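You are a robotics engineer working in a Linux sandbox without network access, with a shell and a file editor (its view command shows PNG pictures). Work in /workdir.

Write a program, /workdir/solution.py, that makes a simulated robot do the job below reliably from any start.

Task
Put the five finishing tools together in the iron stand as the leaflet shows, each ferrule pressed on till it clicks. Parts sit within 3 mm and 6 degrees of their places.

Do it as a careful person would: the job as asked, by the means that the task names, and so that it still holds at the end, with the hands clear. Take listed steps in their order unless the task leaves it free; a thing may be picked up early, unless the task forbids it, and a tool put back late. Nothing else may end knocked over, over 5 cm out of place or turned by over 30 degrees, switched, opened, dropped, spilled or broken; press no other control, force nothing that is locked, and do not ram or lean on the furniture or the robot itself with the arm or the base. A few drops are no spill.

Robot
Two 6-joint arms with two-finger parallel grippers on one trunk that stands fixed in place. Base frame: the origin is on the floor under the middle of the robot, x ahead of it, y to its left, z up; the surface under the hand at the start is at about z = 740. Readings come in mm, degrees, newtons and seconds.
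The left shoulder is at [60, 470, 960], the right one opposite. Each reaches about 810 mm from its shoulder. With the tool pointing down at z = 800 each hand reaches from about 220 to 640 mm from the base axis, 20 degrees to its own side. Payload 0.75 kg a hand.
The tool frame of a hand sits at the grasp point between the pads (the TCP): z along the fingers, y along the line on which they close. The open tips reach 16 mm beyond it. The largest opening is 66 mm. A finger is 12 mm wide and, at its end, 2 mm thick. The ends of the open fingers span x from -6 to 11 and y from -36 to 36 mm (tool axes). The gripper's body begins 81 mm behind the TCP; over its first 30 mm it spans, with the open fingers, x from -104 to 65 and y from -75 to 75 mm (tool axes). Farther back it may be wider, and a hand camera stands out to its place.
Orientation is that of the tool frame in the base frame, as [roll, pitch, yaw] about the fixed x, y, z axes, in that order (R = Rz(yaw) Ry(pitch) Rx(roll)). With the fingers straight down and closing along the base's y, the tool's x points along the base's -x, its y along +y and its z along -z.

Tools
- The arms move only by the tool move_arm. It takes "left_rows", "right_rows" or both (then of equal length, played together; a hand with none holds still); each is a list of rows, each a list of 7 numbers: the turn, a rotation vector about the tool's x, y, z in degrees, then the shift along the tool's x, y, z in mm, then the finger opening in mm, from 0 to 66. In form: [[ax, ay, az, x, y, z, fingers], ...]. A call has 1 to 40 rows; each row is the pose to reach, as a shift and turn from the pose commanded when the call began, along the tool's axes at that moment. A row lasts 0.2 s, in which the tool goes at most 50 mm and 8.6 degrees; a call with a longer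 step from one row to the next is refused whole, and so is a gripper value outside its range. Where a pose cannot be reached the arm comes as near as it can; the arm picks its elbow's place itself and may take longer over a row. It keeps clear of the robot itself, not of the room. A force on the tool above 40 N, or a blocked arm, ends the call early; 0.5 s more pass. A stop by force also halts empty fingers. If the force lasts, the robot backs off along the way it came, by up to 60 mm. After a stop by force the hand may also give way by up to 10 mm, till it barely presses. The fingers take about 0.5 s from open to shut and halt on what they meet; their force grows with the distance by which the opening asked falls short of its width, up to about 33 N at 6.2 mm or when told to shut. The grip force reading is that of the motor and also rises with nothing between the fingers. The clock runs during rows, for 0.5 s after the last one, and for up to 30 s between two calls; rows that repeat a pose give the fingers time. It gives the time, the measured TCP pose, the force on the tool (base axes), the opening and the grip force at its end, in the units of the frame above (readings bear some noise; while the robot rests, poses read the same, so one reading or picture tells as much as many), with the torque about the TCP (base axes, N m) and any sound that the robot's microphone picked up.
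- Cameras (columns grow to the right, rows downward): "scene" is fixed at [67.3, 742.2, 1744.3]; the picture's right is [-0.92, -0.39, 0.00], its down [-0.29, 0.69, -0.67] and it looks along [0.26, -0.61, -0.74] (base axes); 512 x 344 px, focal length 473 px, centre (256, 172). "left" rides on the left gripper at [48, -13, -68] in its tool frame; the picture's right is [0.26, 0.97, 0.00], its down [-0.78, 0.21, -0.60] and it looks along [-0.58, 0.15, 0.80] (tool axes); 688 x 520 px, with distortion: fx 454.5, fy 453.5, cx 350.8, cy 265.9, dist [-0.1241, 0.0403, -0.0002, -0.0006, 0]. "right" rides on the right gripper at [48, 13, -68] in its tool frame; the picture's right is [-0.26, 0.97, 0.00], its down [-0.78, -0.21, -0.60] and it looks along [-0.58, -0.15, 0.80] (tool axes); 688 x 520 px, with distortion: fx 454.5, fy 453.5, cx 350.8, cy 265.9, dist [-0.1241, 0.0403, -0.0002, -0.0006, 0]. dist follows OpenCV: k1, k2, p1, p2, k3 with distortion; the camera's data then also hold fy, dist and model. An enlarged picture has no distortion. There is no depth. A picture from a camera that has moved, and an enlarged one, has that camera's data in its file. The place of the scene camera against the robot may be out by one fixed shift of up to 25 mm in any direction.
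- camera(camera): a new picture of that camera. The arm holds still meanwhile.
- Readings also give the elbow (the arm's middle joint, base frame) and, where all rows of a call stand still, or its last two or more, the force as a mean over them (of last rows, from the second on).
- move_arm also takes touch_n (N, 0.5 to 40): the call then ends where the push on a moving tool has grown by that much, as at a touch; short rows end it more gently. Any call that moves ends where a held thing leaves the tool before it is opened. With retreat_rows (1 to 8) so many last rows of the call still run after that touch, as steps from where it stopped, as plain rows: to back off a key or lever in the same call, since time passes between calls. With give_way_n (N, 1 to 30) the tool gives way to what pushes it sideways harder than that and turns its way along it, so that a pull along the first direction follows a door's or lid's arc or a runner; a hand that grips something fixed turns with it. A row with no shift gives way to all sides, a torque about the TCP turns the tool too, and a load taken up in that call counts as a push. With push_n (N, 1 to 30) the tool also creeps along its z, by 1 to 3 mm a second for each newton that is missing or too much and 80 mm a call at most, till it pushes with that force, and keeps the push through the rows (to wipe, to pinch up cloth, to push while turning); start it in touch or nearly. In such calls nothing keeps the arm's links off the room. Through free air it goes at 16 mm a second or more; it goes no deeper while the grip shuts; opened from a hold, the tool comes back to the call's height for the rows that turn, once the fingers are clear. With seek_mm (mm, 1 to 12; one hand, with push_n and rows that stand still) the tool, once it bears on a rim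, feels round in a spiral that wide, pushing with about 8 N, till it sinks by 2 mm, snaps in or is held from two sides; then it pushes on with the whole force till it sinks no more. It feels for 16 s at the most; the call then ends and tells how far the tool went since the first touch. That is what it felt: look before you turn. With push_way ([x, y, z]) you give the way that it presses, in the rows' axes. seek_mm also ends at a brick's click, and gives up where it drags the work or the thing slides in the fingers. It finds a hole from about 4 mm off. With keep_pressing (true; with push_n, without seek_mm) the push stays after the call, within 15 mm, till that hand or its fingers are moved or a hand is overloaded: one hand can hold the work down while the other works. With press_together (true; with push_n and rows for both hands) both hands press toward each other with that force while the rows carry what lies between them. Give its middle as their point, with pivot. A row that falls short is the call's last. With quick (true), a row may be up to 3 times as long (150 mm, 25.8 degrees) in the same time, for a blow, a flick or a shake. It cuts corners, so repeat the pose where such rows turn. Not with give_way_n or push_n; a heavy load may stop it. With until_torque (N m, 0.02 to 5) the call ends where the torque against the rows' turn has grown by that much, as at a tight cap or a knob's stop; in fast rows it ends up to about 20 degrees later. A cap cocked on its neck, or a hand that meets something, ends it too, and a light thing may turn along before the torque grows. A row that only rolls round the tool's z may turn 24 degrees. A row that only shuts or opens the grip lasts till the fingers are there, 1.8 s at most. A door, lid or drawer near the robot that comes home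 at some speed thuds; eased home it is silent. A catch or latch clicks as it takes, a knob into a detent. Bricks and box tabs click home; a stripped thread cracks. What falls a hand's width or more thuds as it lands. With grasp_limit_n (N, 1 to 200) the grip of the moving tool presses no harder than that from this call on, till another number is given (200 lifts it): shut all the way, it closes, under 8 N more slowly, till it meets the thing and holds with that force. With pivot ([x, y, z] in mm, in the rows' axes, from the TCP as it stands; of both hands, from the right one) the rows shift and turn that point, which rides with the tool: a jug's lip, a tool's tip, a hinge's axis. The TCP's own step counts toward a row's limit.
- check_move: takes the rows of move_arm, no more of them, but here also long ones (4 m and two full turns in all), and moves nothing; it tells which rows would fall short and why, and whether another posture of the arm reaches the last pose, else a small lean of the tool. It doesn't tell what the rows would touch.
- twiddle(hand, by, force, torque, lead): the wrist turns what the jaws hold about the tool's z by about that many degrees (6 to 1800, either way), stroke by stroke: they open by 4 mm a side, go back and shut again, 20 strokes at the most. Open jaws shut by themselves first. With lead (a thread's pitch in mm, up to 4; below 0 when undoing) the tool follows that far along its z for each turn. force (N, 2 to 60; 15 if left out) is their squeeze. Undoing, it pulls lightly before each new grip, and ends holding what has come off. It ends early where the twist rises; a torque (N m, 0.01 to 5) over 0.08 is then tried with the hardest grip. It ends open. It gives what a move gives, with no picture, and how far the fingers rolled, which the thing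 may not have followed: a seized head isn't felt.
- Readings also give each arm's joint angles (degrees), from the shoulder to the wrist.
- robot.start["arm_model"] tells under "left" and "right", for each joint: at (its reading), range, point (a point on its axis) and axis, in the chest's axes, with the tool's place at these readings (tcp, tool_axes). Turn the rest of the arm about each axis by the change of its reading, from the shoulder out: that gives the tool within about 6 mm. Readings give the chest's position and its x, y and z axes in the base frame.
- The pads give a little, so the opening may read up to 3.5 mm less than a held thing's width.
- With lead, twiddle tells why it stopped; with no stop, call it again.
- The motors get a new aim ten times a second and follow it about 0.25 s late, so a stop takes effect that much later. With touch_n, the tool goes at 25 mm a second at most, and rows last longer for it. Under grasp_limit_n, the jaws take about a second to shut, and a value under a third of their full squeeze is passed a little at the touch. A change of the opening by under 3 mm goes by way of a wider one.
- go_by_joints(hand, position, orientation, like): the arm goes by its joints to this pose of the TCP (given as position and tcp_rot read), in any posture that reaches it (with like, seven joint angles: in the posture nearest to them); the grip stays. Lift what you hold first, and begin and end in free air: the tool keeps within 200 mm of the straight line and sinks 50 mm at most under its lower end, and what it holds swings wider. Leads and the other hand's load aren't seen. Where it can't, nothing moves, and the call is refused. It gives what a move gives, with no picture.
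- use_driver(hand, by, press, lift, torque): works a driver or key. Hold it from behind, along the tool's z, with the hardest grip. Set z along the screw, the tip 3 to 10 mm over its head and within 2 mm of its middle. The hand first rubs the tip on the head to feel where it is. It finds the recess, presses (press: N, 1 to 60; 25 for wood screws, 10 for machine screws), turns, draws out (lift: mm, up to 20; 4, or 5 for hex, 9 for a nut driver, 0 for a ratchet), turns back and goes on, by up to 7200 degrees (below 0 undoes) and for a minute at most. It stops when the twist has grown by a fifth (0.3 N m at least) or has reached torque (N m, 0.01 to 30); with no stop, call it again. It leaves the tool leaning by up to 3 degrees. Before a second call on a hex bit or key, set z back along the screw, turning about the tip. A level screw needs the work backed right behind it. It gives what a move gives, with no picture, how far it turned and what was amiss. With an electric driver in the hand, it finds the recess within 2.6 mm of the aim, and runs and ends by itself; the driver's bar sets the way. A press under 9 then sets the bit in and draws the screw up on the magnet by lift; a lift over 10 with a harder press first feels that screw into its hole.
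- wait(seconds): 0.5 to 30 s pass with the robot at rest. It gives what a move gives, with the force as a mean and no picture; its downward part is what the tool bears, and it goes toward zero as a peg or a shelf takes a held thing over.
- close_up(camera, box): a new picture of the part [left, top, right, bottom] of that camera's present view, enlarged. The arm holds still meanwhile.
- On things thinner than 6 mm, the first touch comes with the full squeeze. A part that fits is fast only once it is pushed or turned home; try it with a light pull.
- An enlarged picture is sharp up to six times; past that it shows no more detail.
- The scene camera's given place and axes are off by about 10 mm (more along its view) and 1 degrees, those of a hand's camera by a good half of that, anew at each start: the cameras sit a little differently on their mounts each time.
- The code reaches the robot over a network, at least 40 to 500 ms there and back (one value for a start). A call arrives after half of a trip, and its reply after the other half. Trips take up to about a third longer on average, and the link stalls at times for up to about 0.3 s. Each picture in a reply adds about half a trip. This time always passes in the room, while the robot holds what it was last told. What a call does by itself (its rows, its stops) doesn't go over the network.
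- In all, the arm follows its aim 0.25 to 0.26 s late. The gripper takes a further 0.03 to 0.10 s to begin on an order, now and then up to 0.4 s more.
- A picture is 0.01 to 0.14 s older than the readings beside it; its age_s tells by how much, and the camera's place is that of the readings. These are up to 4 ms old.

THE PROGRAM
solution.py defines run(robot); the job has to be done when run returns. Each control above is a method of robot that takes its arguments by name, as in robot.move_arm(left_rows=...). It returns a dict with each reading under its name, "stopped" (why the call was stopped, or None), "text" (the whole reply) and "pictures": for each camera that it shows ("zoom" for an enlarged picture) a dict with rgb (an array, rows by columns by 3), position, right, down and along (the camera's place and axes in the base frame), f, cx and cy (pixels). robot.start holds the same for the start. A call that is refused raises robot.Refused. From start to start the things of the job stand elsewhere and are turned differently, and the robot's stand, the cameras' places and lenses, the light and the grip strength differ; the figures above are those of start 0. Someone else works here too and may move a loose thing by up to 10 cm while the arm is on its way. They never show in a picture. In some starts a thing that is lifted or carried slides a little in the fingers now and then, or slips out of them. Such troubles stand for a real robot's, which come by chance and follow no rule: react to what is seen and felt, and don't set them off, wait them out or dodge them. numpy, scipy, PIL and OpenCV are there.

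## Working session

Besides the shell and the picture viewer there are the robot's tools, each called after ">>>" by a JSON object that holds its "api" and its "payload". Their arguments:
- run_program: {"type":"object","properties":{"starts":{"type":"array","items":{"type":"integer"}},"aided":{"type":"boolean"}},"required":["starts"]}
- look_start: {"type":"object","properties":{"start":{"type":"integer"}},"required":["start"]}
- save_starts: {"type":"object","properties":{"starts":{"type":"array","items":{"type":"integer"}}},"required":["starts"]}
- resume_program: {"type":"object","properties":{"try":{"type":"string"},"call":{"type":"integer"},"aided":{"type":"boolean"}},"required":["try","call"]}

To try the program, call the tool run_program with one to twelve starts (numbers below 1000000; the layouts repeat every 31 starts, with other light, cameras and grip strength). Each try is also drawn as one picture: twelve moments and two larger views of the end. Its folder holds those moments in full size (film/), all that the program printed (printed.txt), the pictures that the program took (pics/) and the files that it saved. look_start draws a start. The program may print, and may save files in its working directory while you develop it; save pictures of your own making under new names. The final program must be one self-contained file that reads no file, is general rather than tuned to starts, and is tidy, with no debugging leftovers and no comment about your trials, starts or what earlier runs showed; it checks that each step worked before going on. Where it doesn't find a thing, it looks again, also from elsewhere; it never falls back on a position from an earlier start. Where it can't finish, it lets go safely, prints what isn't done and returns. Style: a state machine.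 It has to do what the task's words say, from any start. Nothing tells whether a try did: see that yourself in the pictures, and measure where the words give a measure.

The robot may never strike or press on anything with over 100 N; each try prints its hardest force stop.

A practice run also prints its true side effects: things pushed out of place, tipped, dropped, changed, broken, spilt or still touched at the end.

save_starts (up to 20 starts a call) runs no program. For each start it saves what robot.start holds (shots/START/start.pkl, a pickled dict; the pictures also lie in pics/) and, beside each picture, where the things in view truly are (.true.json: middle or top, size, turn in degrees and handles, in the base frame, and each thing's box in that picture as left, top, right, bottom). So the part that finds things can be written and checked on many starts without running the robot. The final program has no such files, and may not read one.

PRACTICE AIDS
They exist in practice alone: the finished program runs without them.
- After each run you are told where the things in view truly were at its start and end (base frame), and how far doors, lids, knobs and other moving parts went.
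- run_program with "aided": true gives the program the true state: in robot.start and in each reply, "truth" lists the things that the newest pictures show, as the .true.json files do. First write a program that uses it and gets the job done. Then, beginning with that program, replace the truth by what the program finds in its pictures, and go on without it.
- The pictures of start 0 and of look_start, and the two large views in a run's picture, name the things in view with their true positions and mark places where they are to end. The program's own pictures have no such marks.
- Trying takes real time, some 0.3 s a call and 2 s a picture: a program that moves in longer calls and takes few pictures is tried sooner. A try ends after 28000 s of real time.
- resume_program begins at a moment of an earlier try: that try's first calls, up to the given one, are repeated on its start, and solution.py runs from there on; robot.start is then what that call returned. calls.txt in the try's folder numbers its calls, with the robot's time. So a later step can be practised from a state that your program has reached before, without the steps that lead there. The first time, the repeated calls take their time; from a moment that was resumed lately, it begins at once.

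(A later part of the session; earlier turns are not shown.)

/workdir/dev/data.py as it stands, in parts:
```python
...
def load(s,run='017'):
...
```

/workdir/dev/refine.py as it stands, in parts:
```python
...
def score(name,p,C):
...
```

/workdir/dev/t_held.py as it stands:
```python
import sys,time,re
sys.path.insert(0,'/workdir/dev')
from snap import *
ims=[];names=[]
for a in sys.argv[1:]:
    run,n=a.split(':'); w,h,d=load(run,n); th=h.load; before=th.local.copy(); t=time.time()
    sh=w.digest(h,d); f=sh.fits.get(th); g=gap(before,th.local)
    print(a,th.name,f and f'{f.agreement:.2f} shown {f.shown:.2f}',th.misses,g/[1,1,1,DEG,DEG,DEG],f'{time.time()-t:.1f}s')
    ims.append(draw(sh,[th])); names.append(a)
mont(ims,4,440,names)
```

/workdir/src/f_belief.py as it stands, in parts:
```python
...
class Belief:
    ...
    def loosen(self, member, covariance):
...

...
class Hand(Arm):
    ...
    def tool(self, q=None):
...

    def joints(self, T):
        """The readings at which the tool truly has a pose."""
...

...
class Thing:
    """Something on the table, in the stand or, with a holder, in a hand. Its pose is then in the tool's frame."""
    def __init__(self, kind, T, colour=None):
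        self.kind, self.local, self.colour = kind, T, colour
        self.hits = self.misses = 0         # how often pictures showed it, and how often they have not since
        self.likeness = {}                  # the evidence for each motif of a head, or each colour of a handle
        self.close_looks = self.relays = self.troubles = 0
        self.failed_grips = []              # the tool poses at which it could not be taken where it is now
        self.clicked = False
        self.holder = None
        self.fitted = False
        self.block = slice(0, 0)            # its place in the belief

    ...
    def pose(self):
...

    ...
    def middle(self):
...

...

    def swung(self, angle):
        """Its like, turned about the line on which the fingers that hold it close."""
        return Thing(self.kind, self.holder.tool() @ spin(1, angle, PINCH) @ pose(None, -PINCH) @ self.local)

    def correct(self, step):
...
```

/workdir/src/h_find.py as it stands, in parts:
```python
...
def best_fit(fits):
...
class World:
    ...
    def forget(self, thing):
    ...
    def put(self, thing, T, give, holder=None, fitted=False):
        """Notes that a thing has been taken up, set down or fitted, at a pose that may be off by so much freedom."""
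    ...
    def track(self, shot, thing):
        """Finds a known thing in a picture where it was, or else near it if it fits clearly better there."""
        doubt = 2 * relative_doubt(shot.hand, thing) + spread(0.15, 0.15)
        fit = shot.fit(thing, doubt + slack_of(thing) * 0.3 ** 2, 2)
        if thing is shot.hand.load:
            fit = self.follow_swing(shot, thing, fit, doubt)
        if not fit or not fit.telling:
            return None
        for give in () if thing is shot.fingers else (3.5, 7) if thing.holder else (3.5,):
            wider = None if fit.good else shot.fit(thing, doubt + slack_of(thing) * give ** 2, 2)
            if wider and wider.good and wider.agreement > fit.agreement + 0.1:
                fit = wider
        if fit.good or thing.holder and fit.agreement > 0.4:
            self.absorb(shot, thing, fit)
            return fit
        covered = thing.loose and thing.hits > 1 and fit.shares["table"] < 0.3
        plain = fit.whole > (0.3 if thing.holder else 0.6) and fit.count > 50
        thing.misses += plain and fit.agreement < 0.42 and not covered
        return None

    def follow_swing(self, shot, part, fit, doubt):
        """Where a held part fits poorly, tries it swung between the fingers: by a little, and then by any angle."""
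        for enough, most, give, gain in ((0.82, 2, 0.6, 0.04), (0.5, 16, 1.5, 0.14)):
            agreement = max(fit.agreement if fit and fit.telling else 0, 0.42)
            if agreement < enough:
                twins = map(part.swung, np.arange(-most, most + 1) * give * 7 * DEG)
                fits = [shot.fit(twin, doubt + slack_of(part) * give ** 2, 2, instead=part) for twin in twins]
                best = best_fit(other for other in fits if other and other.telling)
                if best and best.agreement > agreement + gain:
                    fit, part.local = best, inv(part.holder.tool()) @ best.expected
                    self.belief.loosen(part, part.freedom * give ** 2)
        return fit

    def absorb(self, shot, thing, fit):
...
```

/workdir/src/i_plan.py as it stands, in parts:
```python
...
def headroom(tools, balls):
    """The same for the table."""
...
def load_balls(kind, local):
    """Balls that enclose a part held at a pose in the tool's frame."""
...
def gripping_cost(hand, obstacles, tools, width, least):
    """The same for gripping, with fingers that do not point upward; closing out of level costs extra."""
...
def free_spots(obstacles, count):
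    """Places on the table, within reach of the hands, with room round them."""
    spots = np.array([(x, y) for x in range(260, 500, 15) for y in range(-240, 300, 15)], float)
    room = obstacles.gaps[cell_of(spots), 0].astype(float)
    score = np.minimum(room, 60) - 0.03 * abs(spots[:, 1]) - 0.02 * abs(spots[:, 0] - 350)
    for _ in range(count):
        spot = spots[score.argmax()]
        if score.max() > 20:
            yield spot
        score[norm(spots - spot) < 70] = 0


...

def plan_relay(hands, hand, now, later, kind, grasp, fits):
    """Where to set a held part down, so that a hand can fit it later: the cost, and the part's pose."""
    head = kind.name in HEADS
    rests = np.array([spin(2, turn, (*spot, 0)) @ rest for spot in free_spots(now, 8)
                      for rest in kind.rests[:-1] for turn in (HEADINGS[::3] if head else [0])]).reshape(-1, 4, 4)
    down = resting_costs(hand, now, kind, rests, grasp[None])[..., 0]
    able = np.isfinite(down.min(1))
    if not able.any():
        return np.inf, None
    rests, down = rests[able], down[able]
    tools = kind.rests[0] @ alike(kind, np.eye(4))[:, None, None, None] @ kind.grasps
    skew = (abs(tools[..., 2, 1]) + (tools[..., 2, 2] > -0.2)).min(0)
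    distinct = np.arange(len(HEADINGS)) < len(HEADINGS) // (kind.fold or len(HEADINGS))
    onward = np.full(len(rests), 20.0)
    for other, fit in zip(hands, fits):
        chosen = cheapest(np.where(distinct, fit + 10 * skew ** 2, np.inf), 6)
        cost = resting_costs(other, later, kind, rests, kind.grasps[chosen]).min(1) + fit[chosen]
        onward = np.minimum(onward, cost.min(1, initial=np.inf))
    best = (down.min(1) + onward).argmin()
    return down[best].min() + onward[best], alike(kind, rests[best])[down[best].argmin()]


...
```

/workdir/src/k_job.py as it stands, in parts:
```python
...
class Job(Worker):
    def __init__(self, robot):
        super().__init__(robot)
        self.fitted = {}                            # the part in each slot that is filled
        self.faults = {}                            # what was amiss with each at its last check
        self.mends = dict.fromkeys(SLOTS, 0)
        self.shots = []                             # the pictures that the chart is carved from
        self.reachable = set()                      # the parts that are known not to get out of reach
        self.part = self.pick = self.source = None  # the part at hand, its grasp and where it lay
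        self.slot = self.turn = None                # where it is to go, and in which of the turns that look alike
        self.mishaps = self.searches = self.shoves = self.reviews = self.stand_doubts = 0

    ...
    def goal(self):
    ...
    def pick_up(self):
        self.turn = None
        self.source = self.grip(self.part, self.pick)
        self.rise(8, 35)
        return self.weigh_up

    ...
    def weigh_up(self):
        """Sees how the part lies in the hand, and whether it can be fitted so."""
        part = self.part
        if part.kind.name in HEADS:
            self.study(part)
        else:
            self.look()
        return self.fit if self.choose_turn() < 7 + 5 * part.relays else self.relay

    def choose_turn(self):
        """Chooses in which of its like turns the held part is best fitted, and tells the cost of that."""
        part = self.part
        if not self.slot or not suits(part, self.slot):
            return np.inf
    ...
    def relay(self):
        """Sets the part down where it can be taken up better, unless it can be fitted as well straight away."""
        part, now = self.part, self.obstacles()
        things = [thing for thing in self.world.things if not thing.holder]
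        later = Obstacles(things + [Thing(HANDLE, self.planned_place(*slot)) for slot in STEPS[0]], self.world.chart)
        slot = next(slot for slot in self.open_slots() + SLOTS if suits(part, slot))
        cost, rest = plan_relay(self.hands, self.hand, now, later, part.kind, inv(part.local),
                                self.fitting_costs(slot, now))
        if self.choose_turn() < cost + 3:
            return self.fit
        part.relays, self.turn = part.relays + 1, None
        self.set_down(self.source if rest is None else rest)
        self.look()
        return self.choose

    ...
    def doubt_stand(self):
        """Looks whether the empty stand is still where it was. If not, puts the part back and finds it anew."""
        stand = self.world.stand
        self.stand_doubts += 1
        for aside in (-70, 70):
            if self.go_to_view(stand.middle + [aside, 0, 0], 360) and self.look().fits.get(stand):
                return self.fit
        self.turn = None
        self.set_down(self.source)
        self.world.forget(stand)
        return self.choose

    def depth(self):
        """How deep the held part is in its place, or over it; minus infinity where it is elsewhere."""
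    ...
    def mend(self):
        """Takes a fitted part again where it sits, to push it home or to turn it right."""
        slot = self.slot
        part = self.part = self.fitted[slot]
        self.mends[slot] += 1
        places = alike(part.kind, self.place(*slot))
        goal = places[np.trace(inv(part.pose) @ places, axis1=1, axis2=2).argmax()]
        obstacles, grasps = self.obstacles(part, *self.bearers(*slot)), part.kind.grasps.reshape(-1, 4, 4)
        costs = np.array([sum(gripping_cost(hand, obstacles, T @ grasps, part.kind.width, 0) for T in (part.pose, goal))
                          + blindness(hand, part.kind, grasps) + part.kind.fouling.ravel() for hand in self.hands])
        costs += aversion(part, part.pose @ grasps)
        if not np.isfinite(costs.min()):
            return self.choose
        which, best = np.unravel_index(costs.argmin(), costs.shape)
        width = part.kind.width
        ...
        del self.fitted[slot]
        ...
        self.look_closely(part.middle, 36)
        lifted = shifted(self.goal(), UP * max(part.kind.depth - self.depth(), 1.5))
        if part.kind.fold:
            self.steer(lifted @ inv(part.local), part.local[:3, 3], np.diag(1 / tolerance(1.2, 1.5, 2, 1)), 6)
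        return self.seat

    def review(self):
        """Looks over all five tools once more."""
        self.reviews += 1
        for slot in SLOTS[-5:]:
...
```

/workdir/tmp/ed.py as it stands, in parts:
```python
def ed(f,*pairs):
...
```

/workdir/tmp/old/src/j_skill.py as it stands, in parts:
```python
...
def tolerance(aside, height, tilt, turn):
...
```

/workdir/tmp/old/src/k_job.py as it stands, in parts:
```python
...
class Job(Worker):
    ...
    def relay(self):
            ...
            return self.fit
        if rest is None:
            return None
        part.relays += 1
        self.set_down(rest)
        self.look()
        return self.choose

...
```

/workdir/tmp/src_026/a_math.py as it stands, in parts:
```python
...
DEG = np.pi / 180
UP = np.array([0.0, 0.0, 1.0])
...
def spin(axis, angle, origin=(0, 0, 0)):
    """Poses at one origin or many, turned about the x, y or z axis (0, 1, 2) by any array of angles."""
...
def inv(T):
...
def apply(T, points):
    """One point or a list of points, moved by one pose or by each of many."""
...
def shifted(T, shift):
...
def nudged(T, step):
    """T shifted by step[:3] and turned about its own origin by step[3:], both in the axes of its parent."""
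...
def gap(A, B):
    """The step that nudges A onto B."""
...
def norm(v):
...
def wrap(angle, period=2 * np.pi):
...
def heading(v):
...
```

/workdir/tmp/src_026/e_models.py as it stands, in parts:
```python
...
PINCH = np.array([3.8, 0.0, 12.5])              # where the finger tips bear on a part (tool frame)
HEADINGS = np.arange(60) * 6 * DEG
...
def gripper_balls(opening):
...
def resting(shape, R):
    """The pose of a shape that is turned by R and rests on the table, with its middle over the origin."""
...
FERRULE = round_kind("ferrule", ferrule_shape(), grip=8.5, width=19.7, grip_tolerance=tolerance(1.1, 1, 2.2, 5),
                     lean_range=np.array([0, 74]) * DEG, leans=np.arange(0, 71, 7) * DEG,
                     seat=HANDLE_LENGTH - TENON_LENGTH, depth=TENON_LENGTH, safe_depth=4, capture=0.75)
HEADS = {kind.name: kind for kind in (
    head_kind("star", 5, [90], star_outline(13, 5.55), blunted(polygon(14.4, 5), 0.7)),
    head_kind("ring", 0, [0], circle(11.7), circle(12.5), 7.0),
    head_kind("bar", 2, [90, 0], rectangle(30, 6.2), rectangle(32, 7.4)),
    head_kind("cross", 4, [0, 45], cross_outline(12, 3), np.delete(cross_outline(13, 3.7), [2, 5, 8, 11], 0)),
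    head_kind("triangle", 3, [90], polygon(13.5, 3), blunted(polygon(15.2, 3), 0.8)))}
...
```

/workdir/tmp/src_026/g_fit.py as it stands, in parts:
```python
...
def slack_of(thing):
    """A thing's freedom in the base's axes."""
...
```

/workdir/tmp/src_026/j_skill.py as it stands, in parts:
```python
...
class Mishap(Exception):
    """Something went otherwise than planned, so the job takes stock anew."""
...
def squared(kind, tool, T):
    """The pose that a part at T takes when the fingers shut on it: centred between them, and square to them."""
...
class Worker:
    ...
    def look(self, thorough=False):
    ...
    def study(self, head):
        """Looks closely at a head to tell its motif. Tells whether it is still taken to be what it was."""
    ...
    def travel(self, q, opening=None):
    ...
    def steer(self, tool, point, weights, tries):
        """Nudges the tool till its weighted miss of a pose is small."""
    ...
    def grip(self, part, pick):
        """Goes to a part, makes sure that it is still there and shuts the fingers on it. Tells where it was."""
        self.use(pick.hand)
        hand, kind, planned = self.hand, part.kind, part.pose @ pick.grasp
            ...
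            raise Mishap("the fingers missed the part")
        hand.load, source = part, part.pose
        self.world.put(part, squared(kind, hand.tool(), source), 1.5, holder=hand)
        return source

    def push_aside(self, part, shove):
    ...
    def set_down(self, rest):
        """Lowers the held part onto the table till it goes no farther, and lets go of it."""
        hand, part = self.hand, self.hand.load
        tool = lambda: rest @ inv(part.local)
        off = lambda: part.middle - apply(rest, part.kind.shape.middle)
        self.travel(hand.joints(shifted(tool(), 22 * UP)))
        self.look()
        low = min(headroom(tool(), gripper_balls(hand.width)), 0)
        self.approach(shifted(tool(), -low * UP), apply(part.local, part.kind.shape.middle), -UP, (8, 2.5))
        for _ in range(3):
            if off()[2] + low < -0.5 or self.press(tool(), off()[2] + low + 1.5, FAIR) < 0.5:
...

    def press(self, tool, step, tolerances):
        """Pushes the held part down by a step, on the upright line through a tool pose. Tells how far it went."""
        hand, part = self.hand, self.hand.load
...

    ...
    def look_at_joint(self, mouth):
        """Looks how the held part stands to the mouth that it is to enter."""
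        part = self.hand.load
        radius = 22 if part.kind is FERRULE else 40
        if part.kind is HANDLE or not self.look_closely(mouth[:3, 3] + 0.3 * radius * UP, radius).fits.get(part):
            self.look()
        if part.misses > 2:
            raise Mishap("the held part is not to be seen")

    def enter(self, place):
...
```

```bash
cd /workdir; grep -B4 -A3 "slipped out" runs/02[4-7]_start*/log.txt | cut -c1-170 | head -120; cat src/d_arm.py
```

```text
runs/024_start42/log.txt-[380 t671 c81]   ident bar [397.3 -49.8 746.6] 2 | 6.0 2.9 8.8 2.4 6.3
runs/024_start42/log.txt-[382 t676 c81]  pic96 wide l bar:0.82/0.1 cros:0.69/0.2
runs/024_start42/log.txt-[386 t682 c81]   steer 0.9 3 [ 0.0  0.3 -0.1  1.3 -1.4  0.1]
runs/024_start42/log.txt-[388 t685 c81]   width 11.1
runs/024_start42/log.txt:[390 t689 c81] MISHAP pick_up the part slipped out
runs/024_start42/log.txt-[390 t689 c81] RECOVER 
runs/024_start42/log.txt-[390 t689 c81]   forget bar [396.6 -49.4 780.4]
runs/024_start42/log.txt-[391 t690 c81] STOPPED stopped in row 1 (left hand): the held thing left the tool; the commanded pose is now the measured one
# ---------------------------------------------------------------------------------------------------------------------
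# The arms: waist, shoulder, elbow, forearm roll, wrist and tool roll
# ---------------------------------------------------------------------------------------------------------------------

SHOULDERS = {"left": (60, 470, 960), "right": (60, -470, 960)}
UPPER_ARM, FOREARM, HAND = (59.55, 0, 300), 300.0, 199.73
JOINTS = [(2, (0, 0, 0)), (1, (0, 0, 0)), (1, UPPER_ARM), (2, (0, 0, FOREARM)), (1, (0, 0, 0)), (2, (0, 0, HAND))]
LOWEST = np.array([-130, -70, 20, -173, 6, -173]) * DEG
HIGHEST = np.array([130, 71, 160, 173, 123, 173]) * DEG
PLAY = np.array([0.3, 0.75, 0.42, 0.15, 0.17, 0.25]) * DEG          # how far friction lets each joint trail its aim
SCATTER = np.array([0.08, 0.12, 0.25, 0.08, 0.05, 0.1]) * DEG       # how much more a joint misses when it is driven
SAG = np.array([[0, 0, 0], [1.0, 0.5, 0.2], [0, 0.7, 0.15], [0, 0, 2.3], [0, 0, 0.7], [0, 0, 0]]) * DEG
OPEN = 66.0


def links(base, q):
    frames = [base]
    for k, (axis, origin) in enumerate(JOINTS):
        frames.append(frames[-1] @ spin(axis, q[..., k], origin))
    return frames[1:]


def joints_for(base, T):
    """The joint angles that put the tool at one pose or at each of many; NaN where that is too far."""
    T = inv(base) @ T
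    wrist = T[..., :3, 3] - HAND * T[..., :3, 2]
    upper, crank = norm(UPPER_ARM), np.arctan2(UPPER_ARM[0], UPPER_ARM[2])
    cosine = (norm(wrist) ** 2 - upper ** 2 - FOREARM ** 2) / (2 * upper * FOREARM)
    bend = np.arccos(np.where(abs(cosine) <= 1, cosine, np.nan))
    waist = np.arctan2(wrist[..., 1], wrist[..., 0])
    lean = np.arctan2(norm(wrist[..., :2]), wrist[..., 2])
    lean = lean - np.arctan2(FOREARM * np.sin(bend), upper + FOREARM * cosine)
    M = spin(1, -lean - bend) @ spin(2, -waist) @ T
    return np.stack([waist, lean - crank, bend + crank, np.arctan2(M[..., 1, 2], M[..., 0, 2]),
                     np.arccos(np.clip(M[..., 2, 2], -1, 1)), np.arctan2(M[..., 2, 1], -M[..., 2, 0])], -1)


def within_limits(q, margin=0.0):
    return ((q > LOWEST + margin) & (q < HIGHEST - margin)).all(-1)


def jacobian(frames):
    """How each joint nudges the tool."""
    axes = np.array([frame[:3, axis] for frame, (axis, _) in zip(frames, JOINTS)])
    levers = np.array([frames[-1][:3, 3] - frame[:3, 3] for frame in frames])
    return np.c_[np.cross(axes, levers), axes].T


def sag(q):
    """How far gravity pulls each joint off its aim."""
    frames = links(np.eye(4), q)
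    spans = np.diff([frames[k][..., :3, 3] for k in (1, 2, 3, 5)], axis=0) / FOREARM
    axes = np.stack([frame[..., :3, axis] for frame, (axis, _) in zip(frames, JOINTS)])
    return np.einsum("js,j...x,s...x->...j", SAG, axes, np.cross(UP, spans))


class Arm:
    """Drives one arm to joint readings. A joint trails its aim by its sag, by its play and by a rest that is learnt."""

    def __init__(self, robot, side):
        self.robot, self.side = robot, side
        self.base = pose(None, SHOULDERS[side])
        self.signs = np.array([-1, 1, 1, -1, 1, -1] if side == "left" else [1] * 6)
        self.aim = None                     # the commanded tool pose
        self.way = np.zeros(6)              # which way each joint was last driven
        self.trim = np.zeros(6)
        self.opening = OPEN
        self.clicks = 0
        self.read(robot.start)

    def read(self, reply):
        value = lambda name: np.array(reply[f"{self.side}_{name}"], float)
        coarse = np.delete(value("joint angles"), 2) * self.signs * DEG
        frames = links(self.base, coarse)
        tool = pose(Rotation.from_euler("xyz", value("tcp_rot") * DEG).as_matrix(), value("position"))
        weights = np.repeat([1 / 0.06, 1 / (0.06 * DEG)], 3)
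        A = np.r_[jacobian(frames) * weights[:, None], np.eye(6) / (0.03 * DEG)]
        self.q = coarse + np.linalg.lstsq(A, np.r_[gap(frames[-1], tool) * weights, np.zeros(6)], rcond=None)[0]
        self.width = float(value("grip_width"))
        self.clicks += any(sound in reply["text"] for sound in ("snap", "click"))

    def aim_for(self, q, way):
        return links(self.base, q - sag(q) - self.trim + PLAY * way)[-1]

    def jump(self, q):
        """Goes by the robot's own joint move, after which the commanded pose is known."""
        aim = self.aim_for(q, 0)
        like = np.insert(q * self.signs / DEG, 2, 0)
        angles = Rotation.from_matrix(aim[:3, :3]).as_euler("xyz", degrees=True)
        self.read(self.robot.go_by_joints(hand=self.side, position=aim[:3, 3].tolist(), orientation=angles.tolist(),
                                          like=like.tolist()))
        self.aim = aim

    def send(self, aims, opening=None):
        """Commands tool poses, one a row. Tells whether all of them ran."""
        self.opening = self.opening if opening is None else float(opening)
        rows = [[*(rotvec(T[:3, :3]) / DEG), *T[:3, 3], self.opening] for T in inv(self.aim) @ np.array(aims)]
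        reply = self.robot.move_arm(**{f"{self.side}_rows": np.round(rows, 4).tolist()})
        self.aim = aims[-1]
        self.read(reply)
        return not reply["stopped"]

    def follow(self, legs, pace=32.0):
        """Runs along legs, each a list of joint waypoints, at most so many mm a row and slower at each leg's ends."""
        aims, before = [], self.q
        for leg in legs:
            path = np.r_[[before], leg]
            fine = np.concatenate([np.linspace(a, b, 8, endpoint=False) for a, b in zip(path, path[1:])] + [path[-1:]])
            tools = links(self.base, fine)[-1]
            strides = [max(norm(s[:3]), 260 * norm(s[3:]), 1e-6) for s in map(gap, tools, tools[1:])]
            marks = np.r_[0, np.cumsum(strides)]
            count = int(marks[-1] / pace) + 1
            speeds = np.ones(1) if marks[-1] < pace / 3 else np.r_[0.3, 0.7, np.ones(count - 1), 0.6, 0.2]
            for q in np.array([np.interp(np.cumsum(speeds) / speeds.sum() * marks[-1], marks, c) for c in fine.T]).T:
                self.way = np.where(abs(q - before) > 0.02 * DEG, np.sign(q - before), self.way)
                aims.append(self.aim_for(q, self.way))
                before = q
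        aims = spaced(self.aim, aims) + aims[-1:]
        done = all(self.send(aims[k:k + 40]) for k in range(0, len(aims), 40))
        self.learn(before, 0.5 * done)
        return done

    def nudge(self, change, free=True):
        """Turns some joints a little; the others are aimed at the middle of their play, where they stay put."""
        goal = self.q + change
        self.way = np.sign(change)
        done = self.send(spaced(self.aim, [self.aim_for(goal, self.way)]))
        self.learn(goal, 0.25 * (done and free))
        return done

    def learn(self, goal, share):
        self.trim = np.clip(self.trim + share * (self.q - goal), -1.0 * DEG, 1.0 * DEG)

    def set_fingers(self, opening):
        """Moves the fingers while the arm rests in the middle of its play."""
        return self.nudge(np.zeros(6), False) and self.send([self.aim] * 2, opening)

    def regain(self, shift):
        """After a stop the commanded pose is not known: gets clear by a shift (tool axes) and commands it anew."""
        self.read(self.robot.move_arm(**{f"{self.side}_rows": [[0, 0, 0, *map(float, shift), self.opening]] * 2}))
        self.jump(self.q)


def cheapest_change(J, error):
    """The joint change that best removes a weighted error, counting the scatter of each joint that is driven."""
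    options = []
    for chosen in itertools.product((0, 1), repeat=6):
        A = J * chosen
        change = np.linalg.solve(A.T @ A + np.eye(6) / (3 * DEG) ** 2, A.T @ error) * chosen
        options.append((norm(error - A @ change) ** 2 + ((A * SCATTER) ** 2).sum(), change))
    return min(options[1:], key=lambda option: option[0])[1]


def spaced(start, aims):
    """The aims, with more between them where a row would be too long."""
    result = []
    for a, b in zip([start, *aims], aims):
        step = gap(a, b)
        count = int(max(norm(step[:3]) / 48, norm(step[3:]) / (8.3 * DEG))) + 1
        result += [nudged(a, step * k / count) for k in range(1, count + 1)]
    return result
```

```bash
cd /workdir; grep -B3 -A6 "left the tool" runs/02[4-7]_start*/log.txt | grep -v "ident\|steer" | cut -c10-175 | head -90
```

```text
start42/log.txt-[390 t689 c81] MISHAP pick_up the part slipped out
start42/log.txt-[390 t689 c81] RECOVER 
start42/log.txt-[390 t689 c81]   forget bar [396.6 -49.4 780.4]
start42/log.txt:[391 t690 c81] STOPPED stopped in row 1 (left hand): the held thing left the tool; the commanded pose is now the measured one
start42/log.txt-[393 t693 c81] MISHAP recover the move was stopped
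start42/log.txt-[393 t693 c81] RECOVER 
start42/log.txt-[399 t702 c81]  pic97 wide l cros:0.70/0.1 ring:0.76/0.0
start42/log.txt-[399 t702 c82] CHOOSE 
start42/log.txt-[399 t702 c82] SEARCH ["the green tool's bar"]
start42/log.txt-[401 t706 c83]  pic98 wide l tria:0.78/0.1 star:0.66/0.0 cros:0.70/0.1 ring:0.67/0.1

start94/log.txt-[106 t307 c149]  pic49 wide r tria:0.73/0.2 bar:0.66/0.1
start94/log.txt-[119 t323 c150]   width 4.4
start94/log.txt:[121 t327 c150] STOPPED stopped in row 7 (right hand): the held thing left the tool; the commanded pose is now the measured one
start94/log.txt-[123 t329 c150] MISHAP pick_up the move was stopped
start94/log.txt-[123 t329 c150] RECOVER 
start94/log.txt-[123 t329 c150]   forget triangle [ 558.5 -220.5  785.5]
start94/log.txt-[129 t337 c150]  pic50 wide r stan:0.73/0.0 bar:0.62/0.6 ring:0.78/0.4 ferr:0.83/0.1
start94/log.txt-[129 t337 c151]   new triangle [ 555.2 -217.1  750.4] tilt 88
start94/log.txt-[129 t337 c152] CHOOSE 

start111/log.txt-[558 t1024 c236]   turn cost 0.8 lean 65f cant 0 pinch at [-1.3  0.0 30.4]
start111/log.txt-[558 t1024 c236] FIT the yellow tool's ring
start111/log.txt:[559 t1030 c236] STOPPED stopped in row 17 (left hand): the held thing left the tool; the commanded pose is now the measured one
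start111/log.txt-[561 t1032 c236] MISHAP travel the move was stopped
start111/log.txt-[561 t1032 c236] RECOVER 
start111/log.txt-[561 t1032 c236]   forget ring [431.8 134.7 823.9]
start111/log.txt-[567 t1040 c236]  pic121 wide l stan:0.81/0.1 red^:0.87/0.1 star^:0.64/0.1 ferr^:0.60/0.0
start111/log.txt-[567 t1040 c239] CHOOSE 
start111/log.txt-[567 t1040 c239] SEARCH ["the yellow tool's ring"]

start26/log.txt-[572 t1131 c209]   turn cost 3.5 lean 60f cant -0 pinch at [-0.3 -0.1 27.8]
start26/log.txt-[572 t1131 c209] FIT the blue tool's cross
start26/log.txt:[573 t1138 c209] STOPPED stopped in row 24 (right hand): the held thing left the tool; the commanded pose is now the measured one
start26/log.txt-[575 t1140 c209] MISHAP travel the move was stopped
start26/log.txt-[575 t1140 c209] RECOVER 
start26/log.txt-[575 t1140 c209]   forget cross [423.5  23.7 853.8]
start26/log.txt-[581 t1149 c210]  pic130 wide r stan:0.86/0.1 gree^:0.80/0.5 blue^:0.89/0.7 tria:0.82/0.0 star^:0.65/0.4 ferr^:0.91/0.1
start26/log.txt-[581 t1149 c211]   new cross [433.2  81.0 747.6] tilt 78
start26/log.txt-[581 t1149 c213] CHOOSE 

start26/log.txt-[630 t1261 c232]  pic143 wide l stan:0.97/0.1 tria:0.85/0.0
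start26/log.txt-[634 t1268 c232]   width 11.4
start26/log.txt:[636 t1272 c232] STOPPED stopped in row 7 (left hand): the held thing left the tool; the commanded pose is now the measured one
start26/log.txt-[638 t1275 c232] MISHAP pick_up the move was stopped
start26/log.txt-[638 t1275 c232] RECOVER 
start26/log.txt-[638 t1275 c232]   forget triangle [582.1 162.2 784.6]
start26/log.txt-[644 t1284 c233]  pic144 wide l stan:0.75/0.6
start26/log.txt-[644 t1284 c233]   new triangle [582.6 169.8 750.4] tilt 88
start26/log.txt-[644 t1284 c233] CHOOSE 
```

```bash
cd /workdir; cp -r src tmp/src_028; cat > tmp/e1.py <<'EOF'
import sys; sys.path.insert(0,'tmp')
from ed import ed
ed('h_find.py',
'''        if thing is shot.hand.load:
            fit = self.follow_swing(shot, thing, fit, doubt)
''','''        if thing is shot.hand.load or thing.fitted and fit and fit.shown > 0.6 and fit.count > 150:
            fit = self.follow_turn(shot, thing, fit, doubt)
''',
'''    def follow_swing(self, shot, part, fit, doubt):
        """Where a held part fits poorly, tries it swung between the fingers: by a little, and then by any angle."""
        for enough, most, give, gain in ((0.82, 2, 0.6, 0.04), (0.5, 16, 1.5, 0.14)):
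            agreement = max(fit.agreement if fit and fit.telling else 0, 0.42)
            if agreement < enough:
                twins = map(part.swung, np.arange(-most, most + 1) * give * 7 * DEG)
                fits = [shot.fit(twin, doubt + slack_of(part) * give ** 2, 2, instead=part) for twin in twins]
                best = best_fit(other for other in fits if other and other.telling)
                if best and best.agreement > agreement + gain:
                    fit, part.local = best, inv(part.holder.tool()) @ best.expected
                    self.belief.loosen(part, part.freedom * give ** 2)
        return fit
''','''    def follow_turn(self, shot, part, fit, doubt):
        """Where a part fits poorly, tries it swung a little between the fingers, then rolled, then swung far."""
        stages = [(0.82, part.swung(2, 4.2), 0.6, 0.04), (0.5, part.rolled(), 1.5, 0.14),
                  (0.5, part.swung(16, 10.5), 1.5, 0.14)]
        for enough, poses, give, gain in stages:
            agreement = max(fit.agreement if fit and fit.telling else 0, 0.42)
            if agreement < enough:
                wider = doubt + slack_of(part) * give ** 2
                fits = [shot.fit(Thing(part.kind, T), wider, 2, instead=part) for T in poses]
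                best = best_fit(other for other in fits if other and other.telling)
                if best and best.agreement > agreement + gain:
                    fit, part.local = best, part.local @ inv(part.pose) @ best.expected
                    self.belief.loosen(part, part.freedom * give ** 2)
        return fit
''')
ed('f_belief.py',
'''    def swung(self, angle):
        """Its like, turned about the line on which the fingers that hold it close."""
        return Thing(self.kind, self.holder.tool() @ spin(1, angle, PINCH) @ pose(None, -PINCH) @ self.local)
''','''    def swung(self, count, step):
        """Its poses when turned by up to so many steps of degrees about the line on which its holder closes."""
        swings = spin(1, np.arange(-count, count + 1) * step * DEG, PINCH) @ pose(None, -PINCH)
        return self.holder.tool() @ swings @ self.local if self.holder else ()

    def rolled(self):
        """Its poses that look different when it is turned about its own axis."""
        return self.pose @ spin(2, HEADINGS[1:len(HEADINGS) // self.kind.fold]) if self.kind.fold else ()
''')
EOF
python tmp/e1.py; python build.py dev; sed -n 1,60p dev/snap.py; cat src/a_math.py | sed -n 1,109p
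```

```text
import sys,os,pickle,glob
sys.path.insert(0,'/workdir/dev')
from lib import *
from mont import mont
import lib
KINDS={'stand':STAND,'handle':HANDLE,'ferrule':FERRULE,**HEADS}
class U(pickle.Unpickler):
    def persistent_load(s,p):
        if p[0]=='kind': return KINDS[p[1]]
        if p[0]=='class': return getattr(lib,p[1])
        if p[0]=='chart':
            c=Chart()
            if s.chart:
                z=np.load(s.dir+'/chart.npz'); c.clutter=z['clutter']; c.wall=z['wall'].astype(np.float32); old=Chart.carve; Chart.carve=staticmethod(lambda _:(c.clutter,c.wall<=0)); c=Chart([1]); Chart.carve=staticmethod(old)
            return c
        return None
_blank=Chart()
def load(run,n,chart=False):
    d=(glob.glob(f'/workdir/runs/{run}')+glob.glob(f'/workdir/tmp/{run}'))[0]
    u=U(open(f'{d}/snap/{n}.pkl','rb')); u.dir=d; u.chart=chart
    w,h,data=u.load(); data['rgb']=cv2.imdecode(data['png'],1)
    for t in w.things:
        for k,v in vars(Thing(STAND,np.eye(4))).items(): vars(t).setdefault(k,v)
    return w,h,data
def draw(shot,things,scale=1,gam=.7):
    im=cv2.resize((255*(shot.picture.rgb/255.)**gam).astype(np.uint8),None,fx=scale,fy=scale,interpolation=cv2.INTER_CUBIC)
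    shot.settle()
    for t in things:
        X,u,n=shot.outline(t.kind.shape,t.pose,shot.screens(t,t.pose))
        for a in u: cv2.circle(im,tuple(int(v) for v in np.round(((a+.5)*scale-.5)*8)),8,(0,255,255) if not t.holder else (255,0,255),-1,cv2.LINE_AA,3)
    return im
def view(run,n,scale=1):
    w,h,d=load(run,n); sh=w.digest(h,d)
    return draw(sh,w.things+[sh.fingers],scale)
if __name__=='__main__':
    ns=sys.argv[2:]
    mont([view(sys.argv[1],n) for n in ns],min(2,len(ns)) if len(ns)<5 else 3,688 if len(ns)<5 else 560,ns)
import itertools
from dataclasses import dataclass, replace
from functools import cached_property, lru_cache
from types import SimpleNamespace

import cv2
import numpy as np
from scipy.spatial import ConvexHull
from scipy.spatial.transform import Rotation

DEG = np.pi / 180
UP = np.array([0.0, 0.0, 1.0])
TABLE = 740.0


# ---------------------------------------------------------------------------------------------------------------------
# Rigid motions (4 x 4 matrices, mm and radians)
# ---------------------------------------------------------------------------------------------------------------------

def rot(vector):
    return cv2.Rodrigues(np.asarray(vector, float).reshape(3))[0]


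def rotvec(R):
    angle = np.arccos(np.clip((np.trace(R) - 1) / 2, -1, 1))
    if angle > 3.0:
        return cv2.Rodrigues(np.ascontiguousarray(R))[0].ravel()
    return np.array([R[2, 1] - R[1, 2], R[0, 2] - R[2, 0], R[1, 0] - R[0, 1]]) / (2 * np.sinc(angle / np.pi))


def rx(a):
    c, s = np.cos(a), np.sin(a)
    return np.array([[1, 0, 0], [0, c, -s], [0, s, c]])


def ry(a):
    c, s = np.cos(a), np.sin(a)
    return np.array([[c, 0, s], [0, 1, 0], [-s, 0, c]])


def rz(a):
    c, s = np.cos(a), np.sin(a)
    return np.array([[c, -s, 0], [s, c, 0], [0, 0, 1]])


def pose(R=None, p=(0, 0, 0)):
    T = np.eye(4)
    if R is not None:
        T[:3, :3] = R
    T[:3, 3] = p
    return T


def spin(axis, angle, origin=(0, 0, 0)):
    """Poses at one origin or many, turned about the x, y or z axis (0, 1, 2) by any array of angles."""
    i, j = (axis + 1) % 3, (axis + 2) % 3
    T = np.zeros((*np.shape(angle), 4, 4)) + np.eye(4)
    T[..., :3, 3] = origin
    T[..., i, i] = T[..., j, j] = np.cos(angle)
    T[..., j, i] = np.sin(angle)
    T[..., i, j] = -T[..., j, i]
    return T


def inv(T):
    return np.linalg.inv(T)


def apply(T, points):
    """One point or a list of points, moved by one pose or by each of many."""
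    points = np.asarray(points, float)
    origin = T[..., :3, 3] if points.ndim == 1 else T[..., None, :3, 3]
    return points @ np.swapaxes(T[..., :3, :3], -1, -2) + origin


def shifted(T, shift):
    return pose(None, shift) @ T


def nudged(T, step):
    """T shifted by step[:3] and turned about its own origin by step[3:], both in the axes of its parent."""
    return pose(rot(step[3:]) @ T[:3, :3], T[:3, 3] + step[:3])


def gap(A, B):
    """The step that nudges A onto B."""
    return np.r_[B[:3, 3] - A[:3, 3], rotvec(B[:3, :3] @ A[:3, :3].T)]


def norm(v):
    return np.linalg.norm(v, axis=-1)


def unit(v):
    return v / np.maximum(norm(v), 1e-12)[..., None]


def wrap(angle, period=2 * np.pi):
    return (angle + period / 2) % period - period / 2


def heading(v):
    return np.arctan2(v[1], v[0])


def turn_onto(a, b):
    """The least rotation that takes direction a to direction b."""
    axis = np.cross(a, b)
    return rot(unit(axis) * np.arctan2(norm(axis), a @ b))
```

```bash
cd /workdir; OMP_NUM_THREADS=1 python dev/t_held.py 026_start37:159 026_start37:160 026_start94:57 026_start94:58 024_start42:137 027_start111:29
```

```text
026_start37:159 triangle 0.72 shown 0.84 0 [  0.05  -0.35  -0.06  99.17  -0.47 -50.00] 1.5s
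026_start37:160 triangle 0.74 shown 0.83 0 [  0.02  -0.37   0.40  98.95  -0.32 -50.16] 1.0s
026_start94:57 bar 0.59 shown 0.94 0 [  1.11   2.23   0.06   9.39  -2.69 -20.76] 0.9s
026_start94:58 bar 0.58 shown 0.94 0 [  1.04   1.99   0.32   9.55  -2.64 -20.52] 0.9s
024_start42:137 ring None 2 [ 0.00  0.00  0.00  0.00  0.00  0.00] 1.0s
027_start111:29 triangle None 0 [ 0.00  0.00  0.00  0.00  0.00  0.00] 1.3s
```

View /workdir/tmp/a.png

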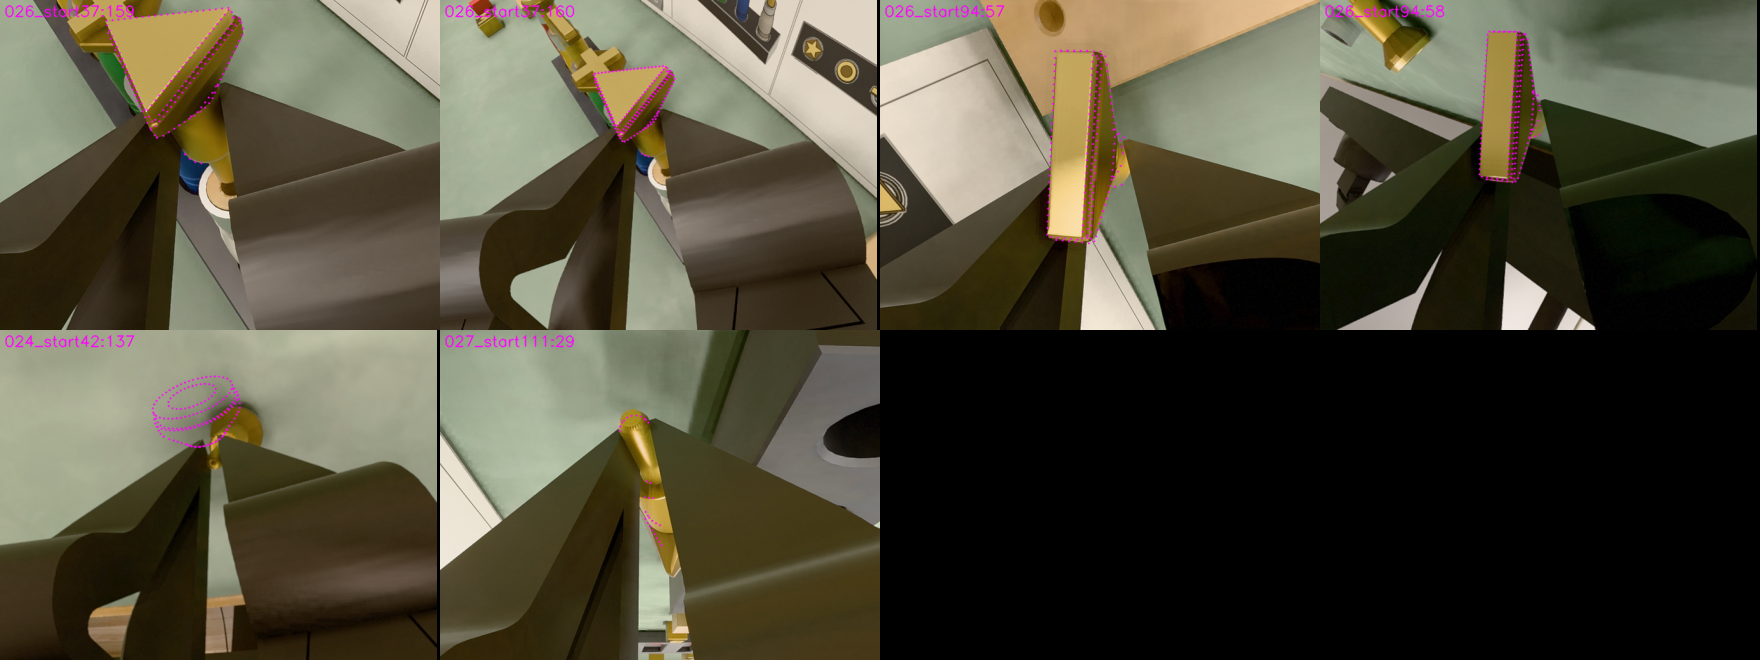

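```bash
cd /workdir; cat > tmp/e1.py <<'EOF'
import sys; sys.path.insert(0,'tmp')
from ed import ed
ed('f_belief.py',
'''        return self.pose @ spin(2, HEADINGS[1:len(HEADINGS) // self.kind.fold]) if self.kind.fold else ()
''','''        period = 2 * np.pi / (self.kind.fold or len(HEADINGS))
        return self.pose @ spin(2, wrap(HEADINGS[1:round(period / HEADINGS[1])], period))

    def turned_from(self, local):
        """Whether it lies much otherwise in the fingers than it did."""
        return norm(gap(local, self.local)[3:]) > 9 * DEG
''')
ed('j_skill.py',
'''        part = self.hand.load
        radius = 22 if part.kind is FERRULE else 40
''','''        part, held = self.hand.load, self.hand.load.local
        radius = 22 if part.kind is FERRULE else 40
''',
'''        if part.misses > 2:
            raise Mishap("the held part is not to be seen")
''','''        if part.misses > 2 or part.turned_from(held):
            raise Mishap("the held part has shifted")
''',
'''        """Lowers the held part onto the table till it goes no farther, and lets go of it."""
        hand, part = self.hand, self.hand.load
        tool = lambda: rest @ inv(part.local)
        off = lambda: part.middle - apply(rest, part.kind.shape.middle)
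        self.travel(hand.joints(shifted(tool(), 22 * UP)))
        self.look()
''','''        """Lowers the held part onto the table till it goes no farther, and lets go of it."""
        hand, part, held = self.hand, self.hand.load, self.hand.load.local
        tool = lambda: rest @ inv(part.local)
        off = lambda: part.middle - apply(rest, part.kind.shape.middle)
        self.travel(hand.joints(shifted(tool(), 22 * UP)))
        self.look()
        if part.turned_from(held):
            raise Mishap("the held part has shifted")
''')
ed('i_plan.py',
'''def plan_relay(hands, hand, now, later, kind, grasp, fits):
''','''def lowest_pose(hand, obstacles, part):
    """The lowest pose over a free spot that a held part can be brought to, however it hangs in the fingers."""
    tools = np.array([spin(2, heading(spot - hand.base[:2, 3]) + side, (*spot, 0)) @ spin(1, np.pi - tilt) @ spin(2, roll)
                      for spot in free_spots(obstacles, 8) for side in (-0.6, 0, 0.6)
                      for tilt in np.arange(-24, 73, 4) * DEG for roll in (0, np.pi)]).reshape(-1, 4, 4)
    tools[:, 2, 3] -= headroom(tools, np.r_[gripper_balls(hand.width), load_balls(part.kind, part.local)])
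    poses = tools @ part.local
    cost = gripping_cost(hand, obstacles, tools, hand.width, 1.0) + 2 * apply(poses, part.kind.shape.middle)[:, 2]
    return poses[cost.argmin()] if len(cost) else resting(part.kind.shape, part.pose[:3, :3], part.middle[:2])


def plan_relay(hands, hand, now, later, kind, grasp, fits):
''')
EOF
grep -n "resting(" src/*.py
```

```text
src/e_models.py:114:def resting(shape, R):
src/e_models.py:122:    options = [resting(shape, ry(tilt * DEG) @ rz(roll * DEG)) for tilt in range(70, 91)]
src/e_models.py:170:    return Part(name, shape, [lying(shape, roll, 34) for roll in rolls] + [resting(shape, ry(np.pi))], fold,
src/e_models.py:177:    return Part(name, shape, [resting(shape, np.eye(3)), resting(shape, ry(np.pi / 2))], 0, **details)
src/h_find.py:142:                rests = [resting(kind.shape, ry(tilt) @ rz(roll)) for tilt in tilts for roll in rolls]
```

```bash
cd /workdir; cat > tmp/e1.py <<'EOF'
import sys; sys.path.insert(0,'tmp')
from ed import ed
ed('f_belief.py',
'''        return self.pose @ spin(2, HEADINGS[1:len(HEADINGS) // self.kind.fold]) if self.kind.fold else ()
''','''        period = 2 * np.pi / (self.kind.fold or len(HEADINGS))
        return self.pose @ spin(2, wrap(HEADINGS[1:round(period / HEADINGS[1])], period))

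    def turned_from(self, local):
        """Whether it lies much otherwise in the fingers than it did."""
        return norm(gap(local, self.local)[3:]) > 9 * DEG
''',
'''        self.clicked = False
''','''        self.source = T                     # how it lay when it was last taken from the table
        self.clicked = False
''')
ed('j_skill.py',
'''        part = self.hand.load
        radius = 22 if part.kind is FERRULE else 40
''','''        part, held = self.hand.load, self.hand.load.local
        radius = 22 if part.kind is FERRULE else 40
''',
'''        if part.misses > 2:
            raise Mishap("the held part is not to be seen")
''','''        if part.misses > 2 or part.turned_from(held):
            raise Mishap("the held part has shifted")
''',
'''        hand, part = self.hand, self.hand.load
        tool = lambda: rest @ inv(part.local)
        off = lambda: part.middle - apply(rest, part.kind.shape.middle)
        self.travel(hand.joints(shifted(tool(), 22 * UP)))
        self.look()
''','''        hand, part, held = self.hand, self.hand.load, self.hand.load.local
        tool = lambda: rest @ inv(part.local)
        off = lambda: part.middle - apply(rest, part.kind.shape.middle)
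        self.travel(hand.joints(shifted(tool(), 22 * UP)))
        self.look()
        if part.turned_from(held):
            raise Mishap("the held part has shifted")
''',
'''    def press(self, tool, step, tolerances):
''','''    def put_back(self):
        """Sets the held part down where it came from, or else wherever it can be let go of."""
        hand, part, obstacles = self.hand, self.hand.load, self.obstacles()
        cost = gripping_cost(hand, obstacles, part.source[None] @ inv(part.local), hand.width, -2)[0]
        self.set_down(part.source if np.isfinite(cost) else lowest_pose(hand, obstacles, part))

    def press(self, tool, step, tolerances):
''',
'''        """Goes to a part, makes sure that it is still there and shuts the fingers on it. Tells where it was."""
''','''        """Goes to a part, makes sure that it is still there and shuts the fingers on it."""
''',
'''        hand.load, source = part, part.pose
        self.world.put(part, squared(kind, hand.tool(), source), 1.5, holder=hand)
        return source
''','''        hand.load, part.source = part, part.source if part.fitted else part.pose
        self.world.put(part, squared(kind, hand.tool(), part.pose), 1.5, holder=hand)
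''')
ed('i_plan.py',
'''    for _ in range(count):
        spot = spots[score.argmax()]
        if score.max() > 20:
''','''    for k in range(count):
        spot = spots[score.argmax()]
        if k == 0 or score.max() > 20:
''',
'''def plan_relay(hands, hand, now, later, kind, grasp, fits):
''','''def lowest_pose(hand, obstacles, part):
    """The lowest pose over a free spot that a held part can be brought to, however it hangs in the fingers."""
    tools = np.array([spin(2, heading(spot - hand.base[:2, 3]) + side, (*spot, 0)) @ spin(1, tilt) @ spin(2, roll)
                      for spot in free_spots(obstacles, 8) for side in (-0.6, 0, 0.6)
                      for tilt in np.arange(108, 205, 4) * DEG for roll in (0, np.pi)])
    tools[:, 2, 3] -= headroom(tools, np.r_[gripper_balls(hand.width), load_balls(part.kind, part.local)])
    poses = tools @ part.local
    heights = apply(poses, part.kind.shape.middle)[:, 2]
    return poses[(gripping_cost(hand, obstacles, tools, hand.width, 1.0) + 2 * heights).argmin()]


def plan_relay(hands, hand, now, later, kind, grasp, fits):
''',
'''                      for rest in kind.rests[:-1] for turn in (HEADINGS[::3] if head else [0])]).reshape(-1, 4, 4)
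''','''                      for rest in kind.rests[:-1] for turn in (HEADINGS[::3] if head else [0])])
''')
ed('k_job.py',
'''        self.part = self.pick = self.source = None  # the part at hand, its grasp and where it lay
''','''        self.part = self.pick = None                # the part at hand and its grasp
''',
'''        self.source = self.grip(self.part, self.pick)
''','''        self.grip(self.part, self.pick)
''',
'''        if part.kind.name in HEADS:
            self.study(part)
        else:
            self.look()
        return self.fit''','''        if part.kind.name in HEADS:
            self.study(part)
        for _ in range(2):
            if part.misses or part.kind.name not in HEADS:
                self.look()
            if not part.misses:
                break
        if part.misses > 1:
            self.slot = None
        return self.fit''',
'''        self.set_down(self.source if rest is None else rest)
''','''        if rest is None:
            self.put_back()
        else:
            self.set_down(rest)
''',
'''        part = self.part
        self.travel(self.hand.joints(shifted(self.goal(), (part.kind.depth + 20) * UP) @ inv(part.local)))
        if not (self.look().fits.get(self.world.stand) or self.fitted or self.stand_doubts):
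            return self.doubt_stand
''','''        part, held = self.part, self.part.local
        self.travel(self.hand.joints(shifted(self.goal(), (part.kind.depth + 20) * UP) @ inv(held)))
        if not (self.look().fits.get(self.world.stand) or self.fitted or self.stand_doubts):
            return self.doubt_stand
        if part.turned_from(held):
            raise Mishap("the held part has shifted")
''',
'''        self.set_down(self.source)
        self.world.forget(stand)
''','''        self.put_back()
        self.world.forget(stand)
''',
'''        lifted = shifted(self.goal(), UP * max(part.kind.depth - self.depth(), 1.5))
        if part.kind.fold:
            self.steer(lifted @ inv(part.local), part.local[:3, 3], np.diag(1 / tolerance(1.2, 1.5, 2, 1)), 6)
        return self.seat
''','''        if part.kind.fold:
            start, weights = part.pose, np.diag(1 / tolerance(1.2, 1.5, 2, 1))
            change = gap(start, shifted(self.goal(), UP * max(part.kind.depth - self.depth(), 1.5)))
            for share in np.linspace(0, 1, int(norm(change[3:]) / (7 * DEG)) + 2)[1:]:
                self.steer(nudged(start, share * change) @ inv(part.local), part.local[:3, 3], weights, 6)
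        return self.seat
''',
'''                    self.set_down(self.source)
''','''                    self.put_back()
''')
EOF
python tmp/e1.py; grep -n "source" src/*.py dev/devlog.py dev/mock.py; sed -n '/def weigh_up/,/def choose_turn/p' src/k_job.py
```

```text
src/f_belief.py:144:        self.source = T                     # how it lay when it was last taken from the table
src/j_skill.py:209:        hand.load, part.source = part, part.source if part.fitted else part.pose
src/j_skill.py:259:        cost = gripping_cost(hand, obstacles, part.source[None] @ inv(part.local), hand.width, -2)[0]
src/j_skill.py:260:        self.set_down(part.source if np.isfinite(cost) else lowest_pose(hand, obstacles, part))
dev/devlog.py:2:import pickle as _pk, time as _tm, traceback as _tb, os as _os, resource as _rs
    def weigh_up(self):
        """Sees how the part lies in the hand, and whether it can be fitted so."""
        part = self.part
        if part.kind.name in HEADS:
            self.study(part)
        for _ in range(2):
            if part.misses or part.kind.name not in HEADS:
                self.look()
            if not part.misses:
                break
        if part.misses > 1:
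            self.slot = None
        return self.fit if self.choose_turn() < 7 + 5 * part.relays else self.relay

    def choose_turn(self):
```

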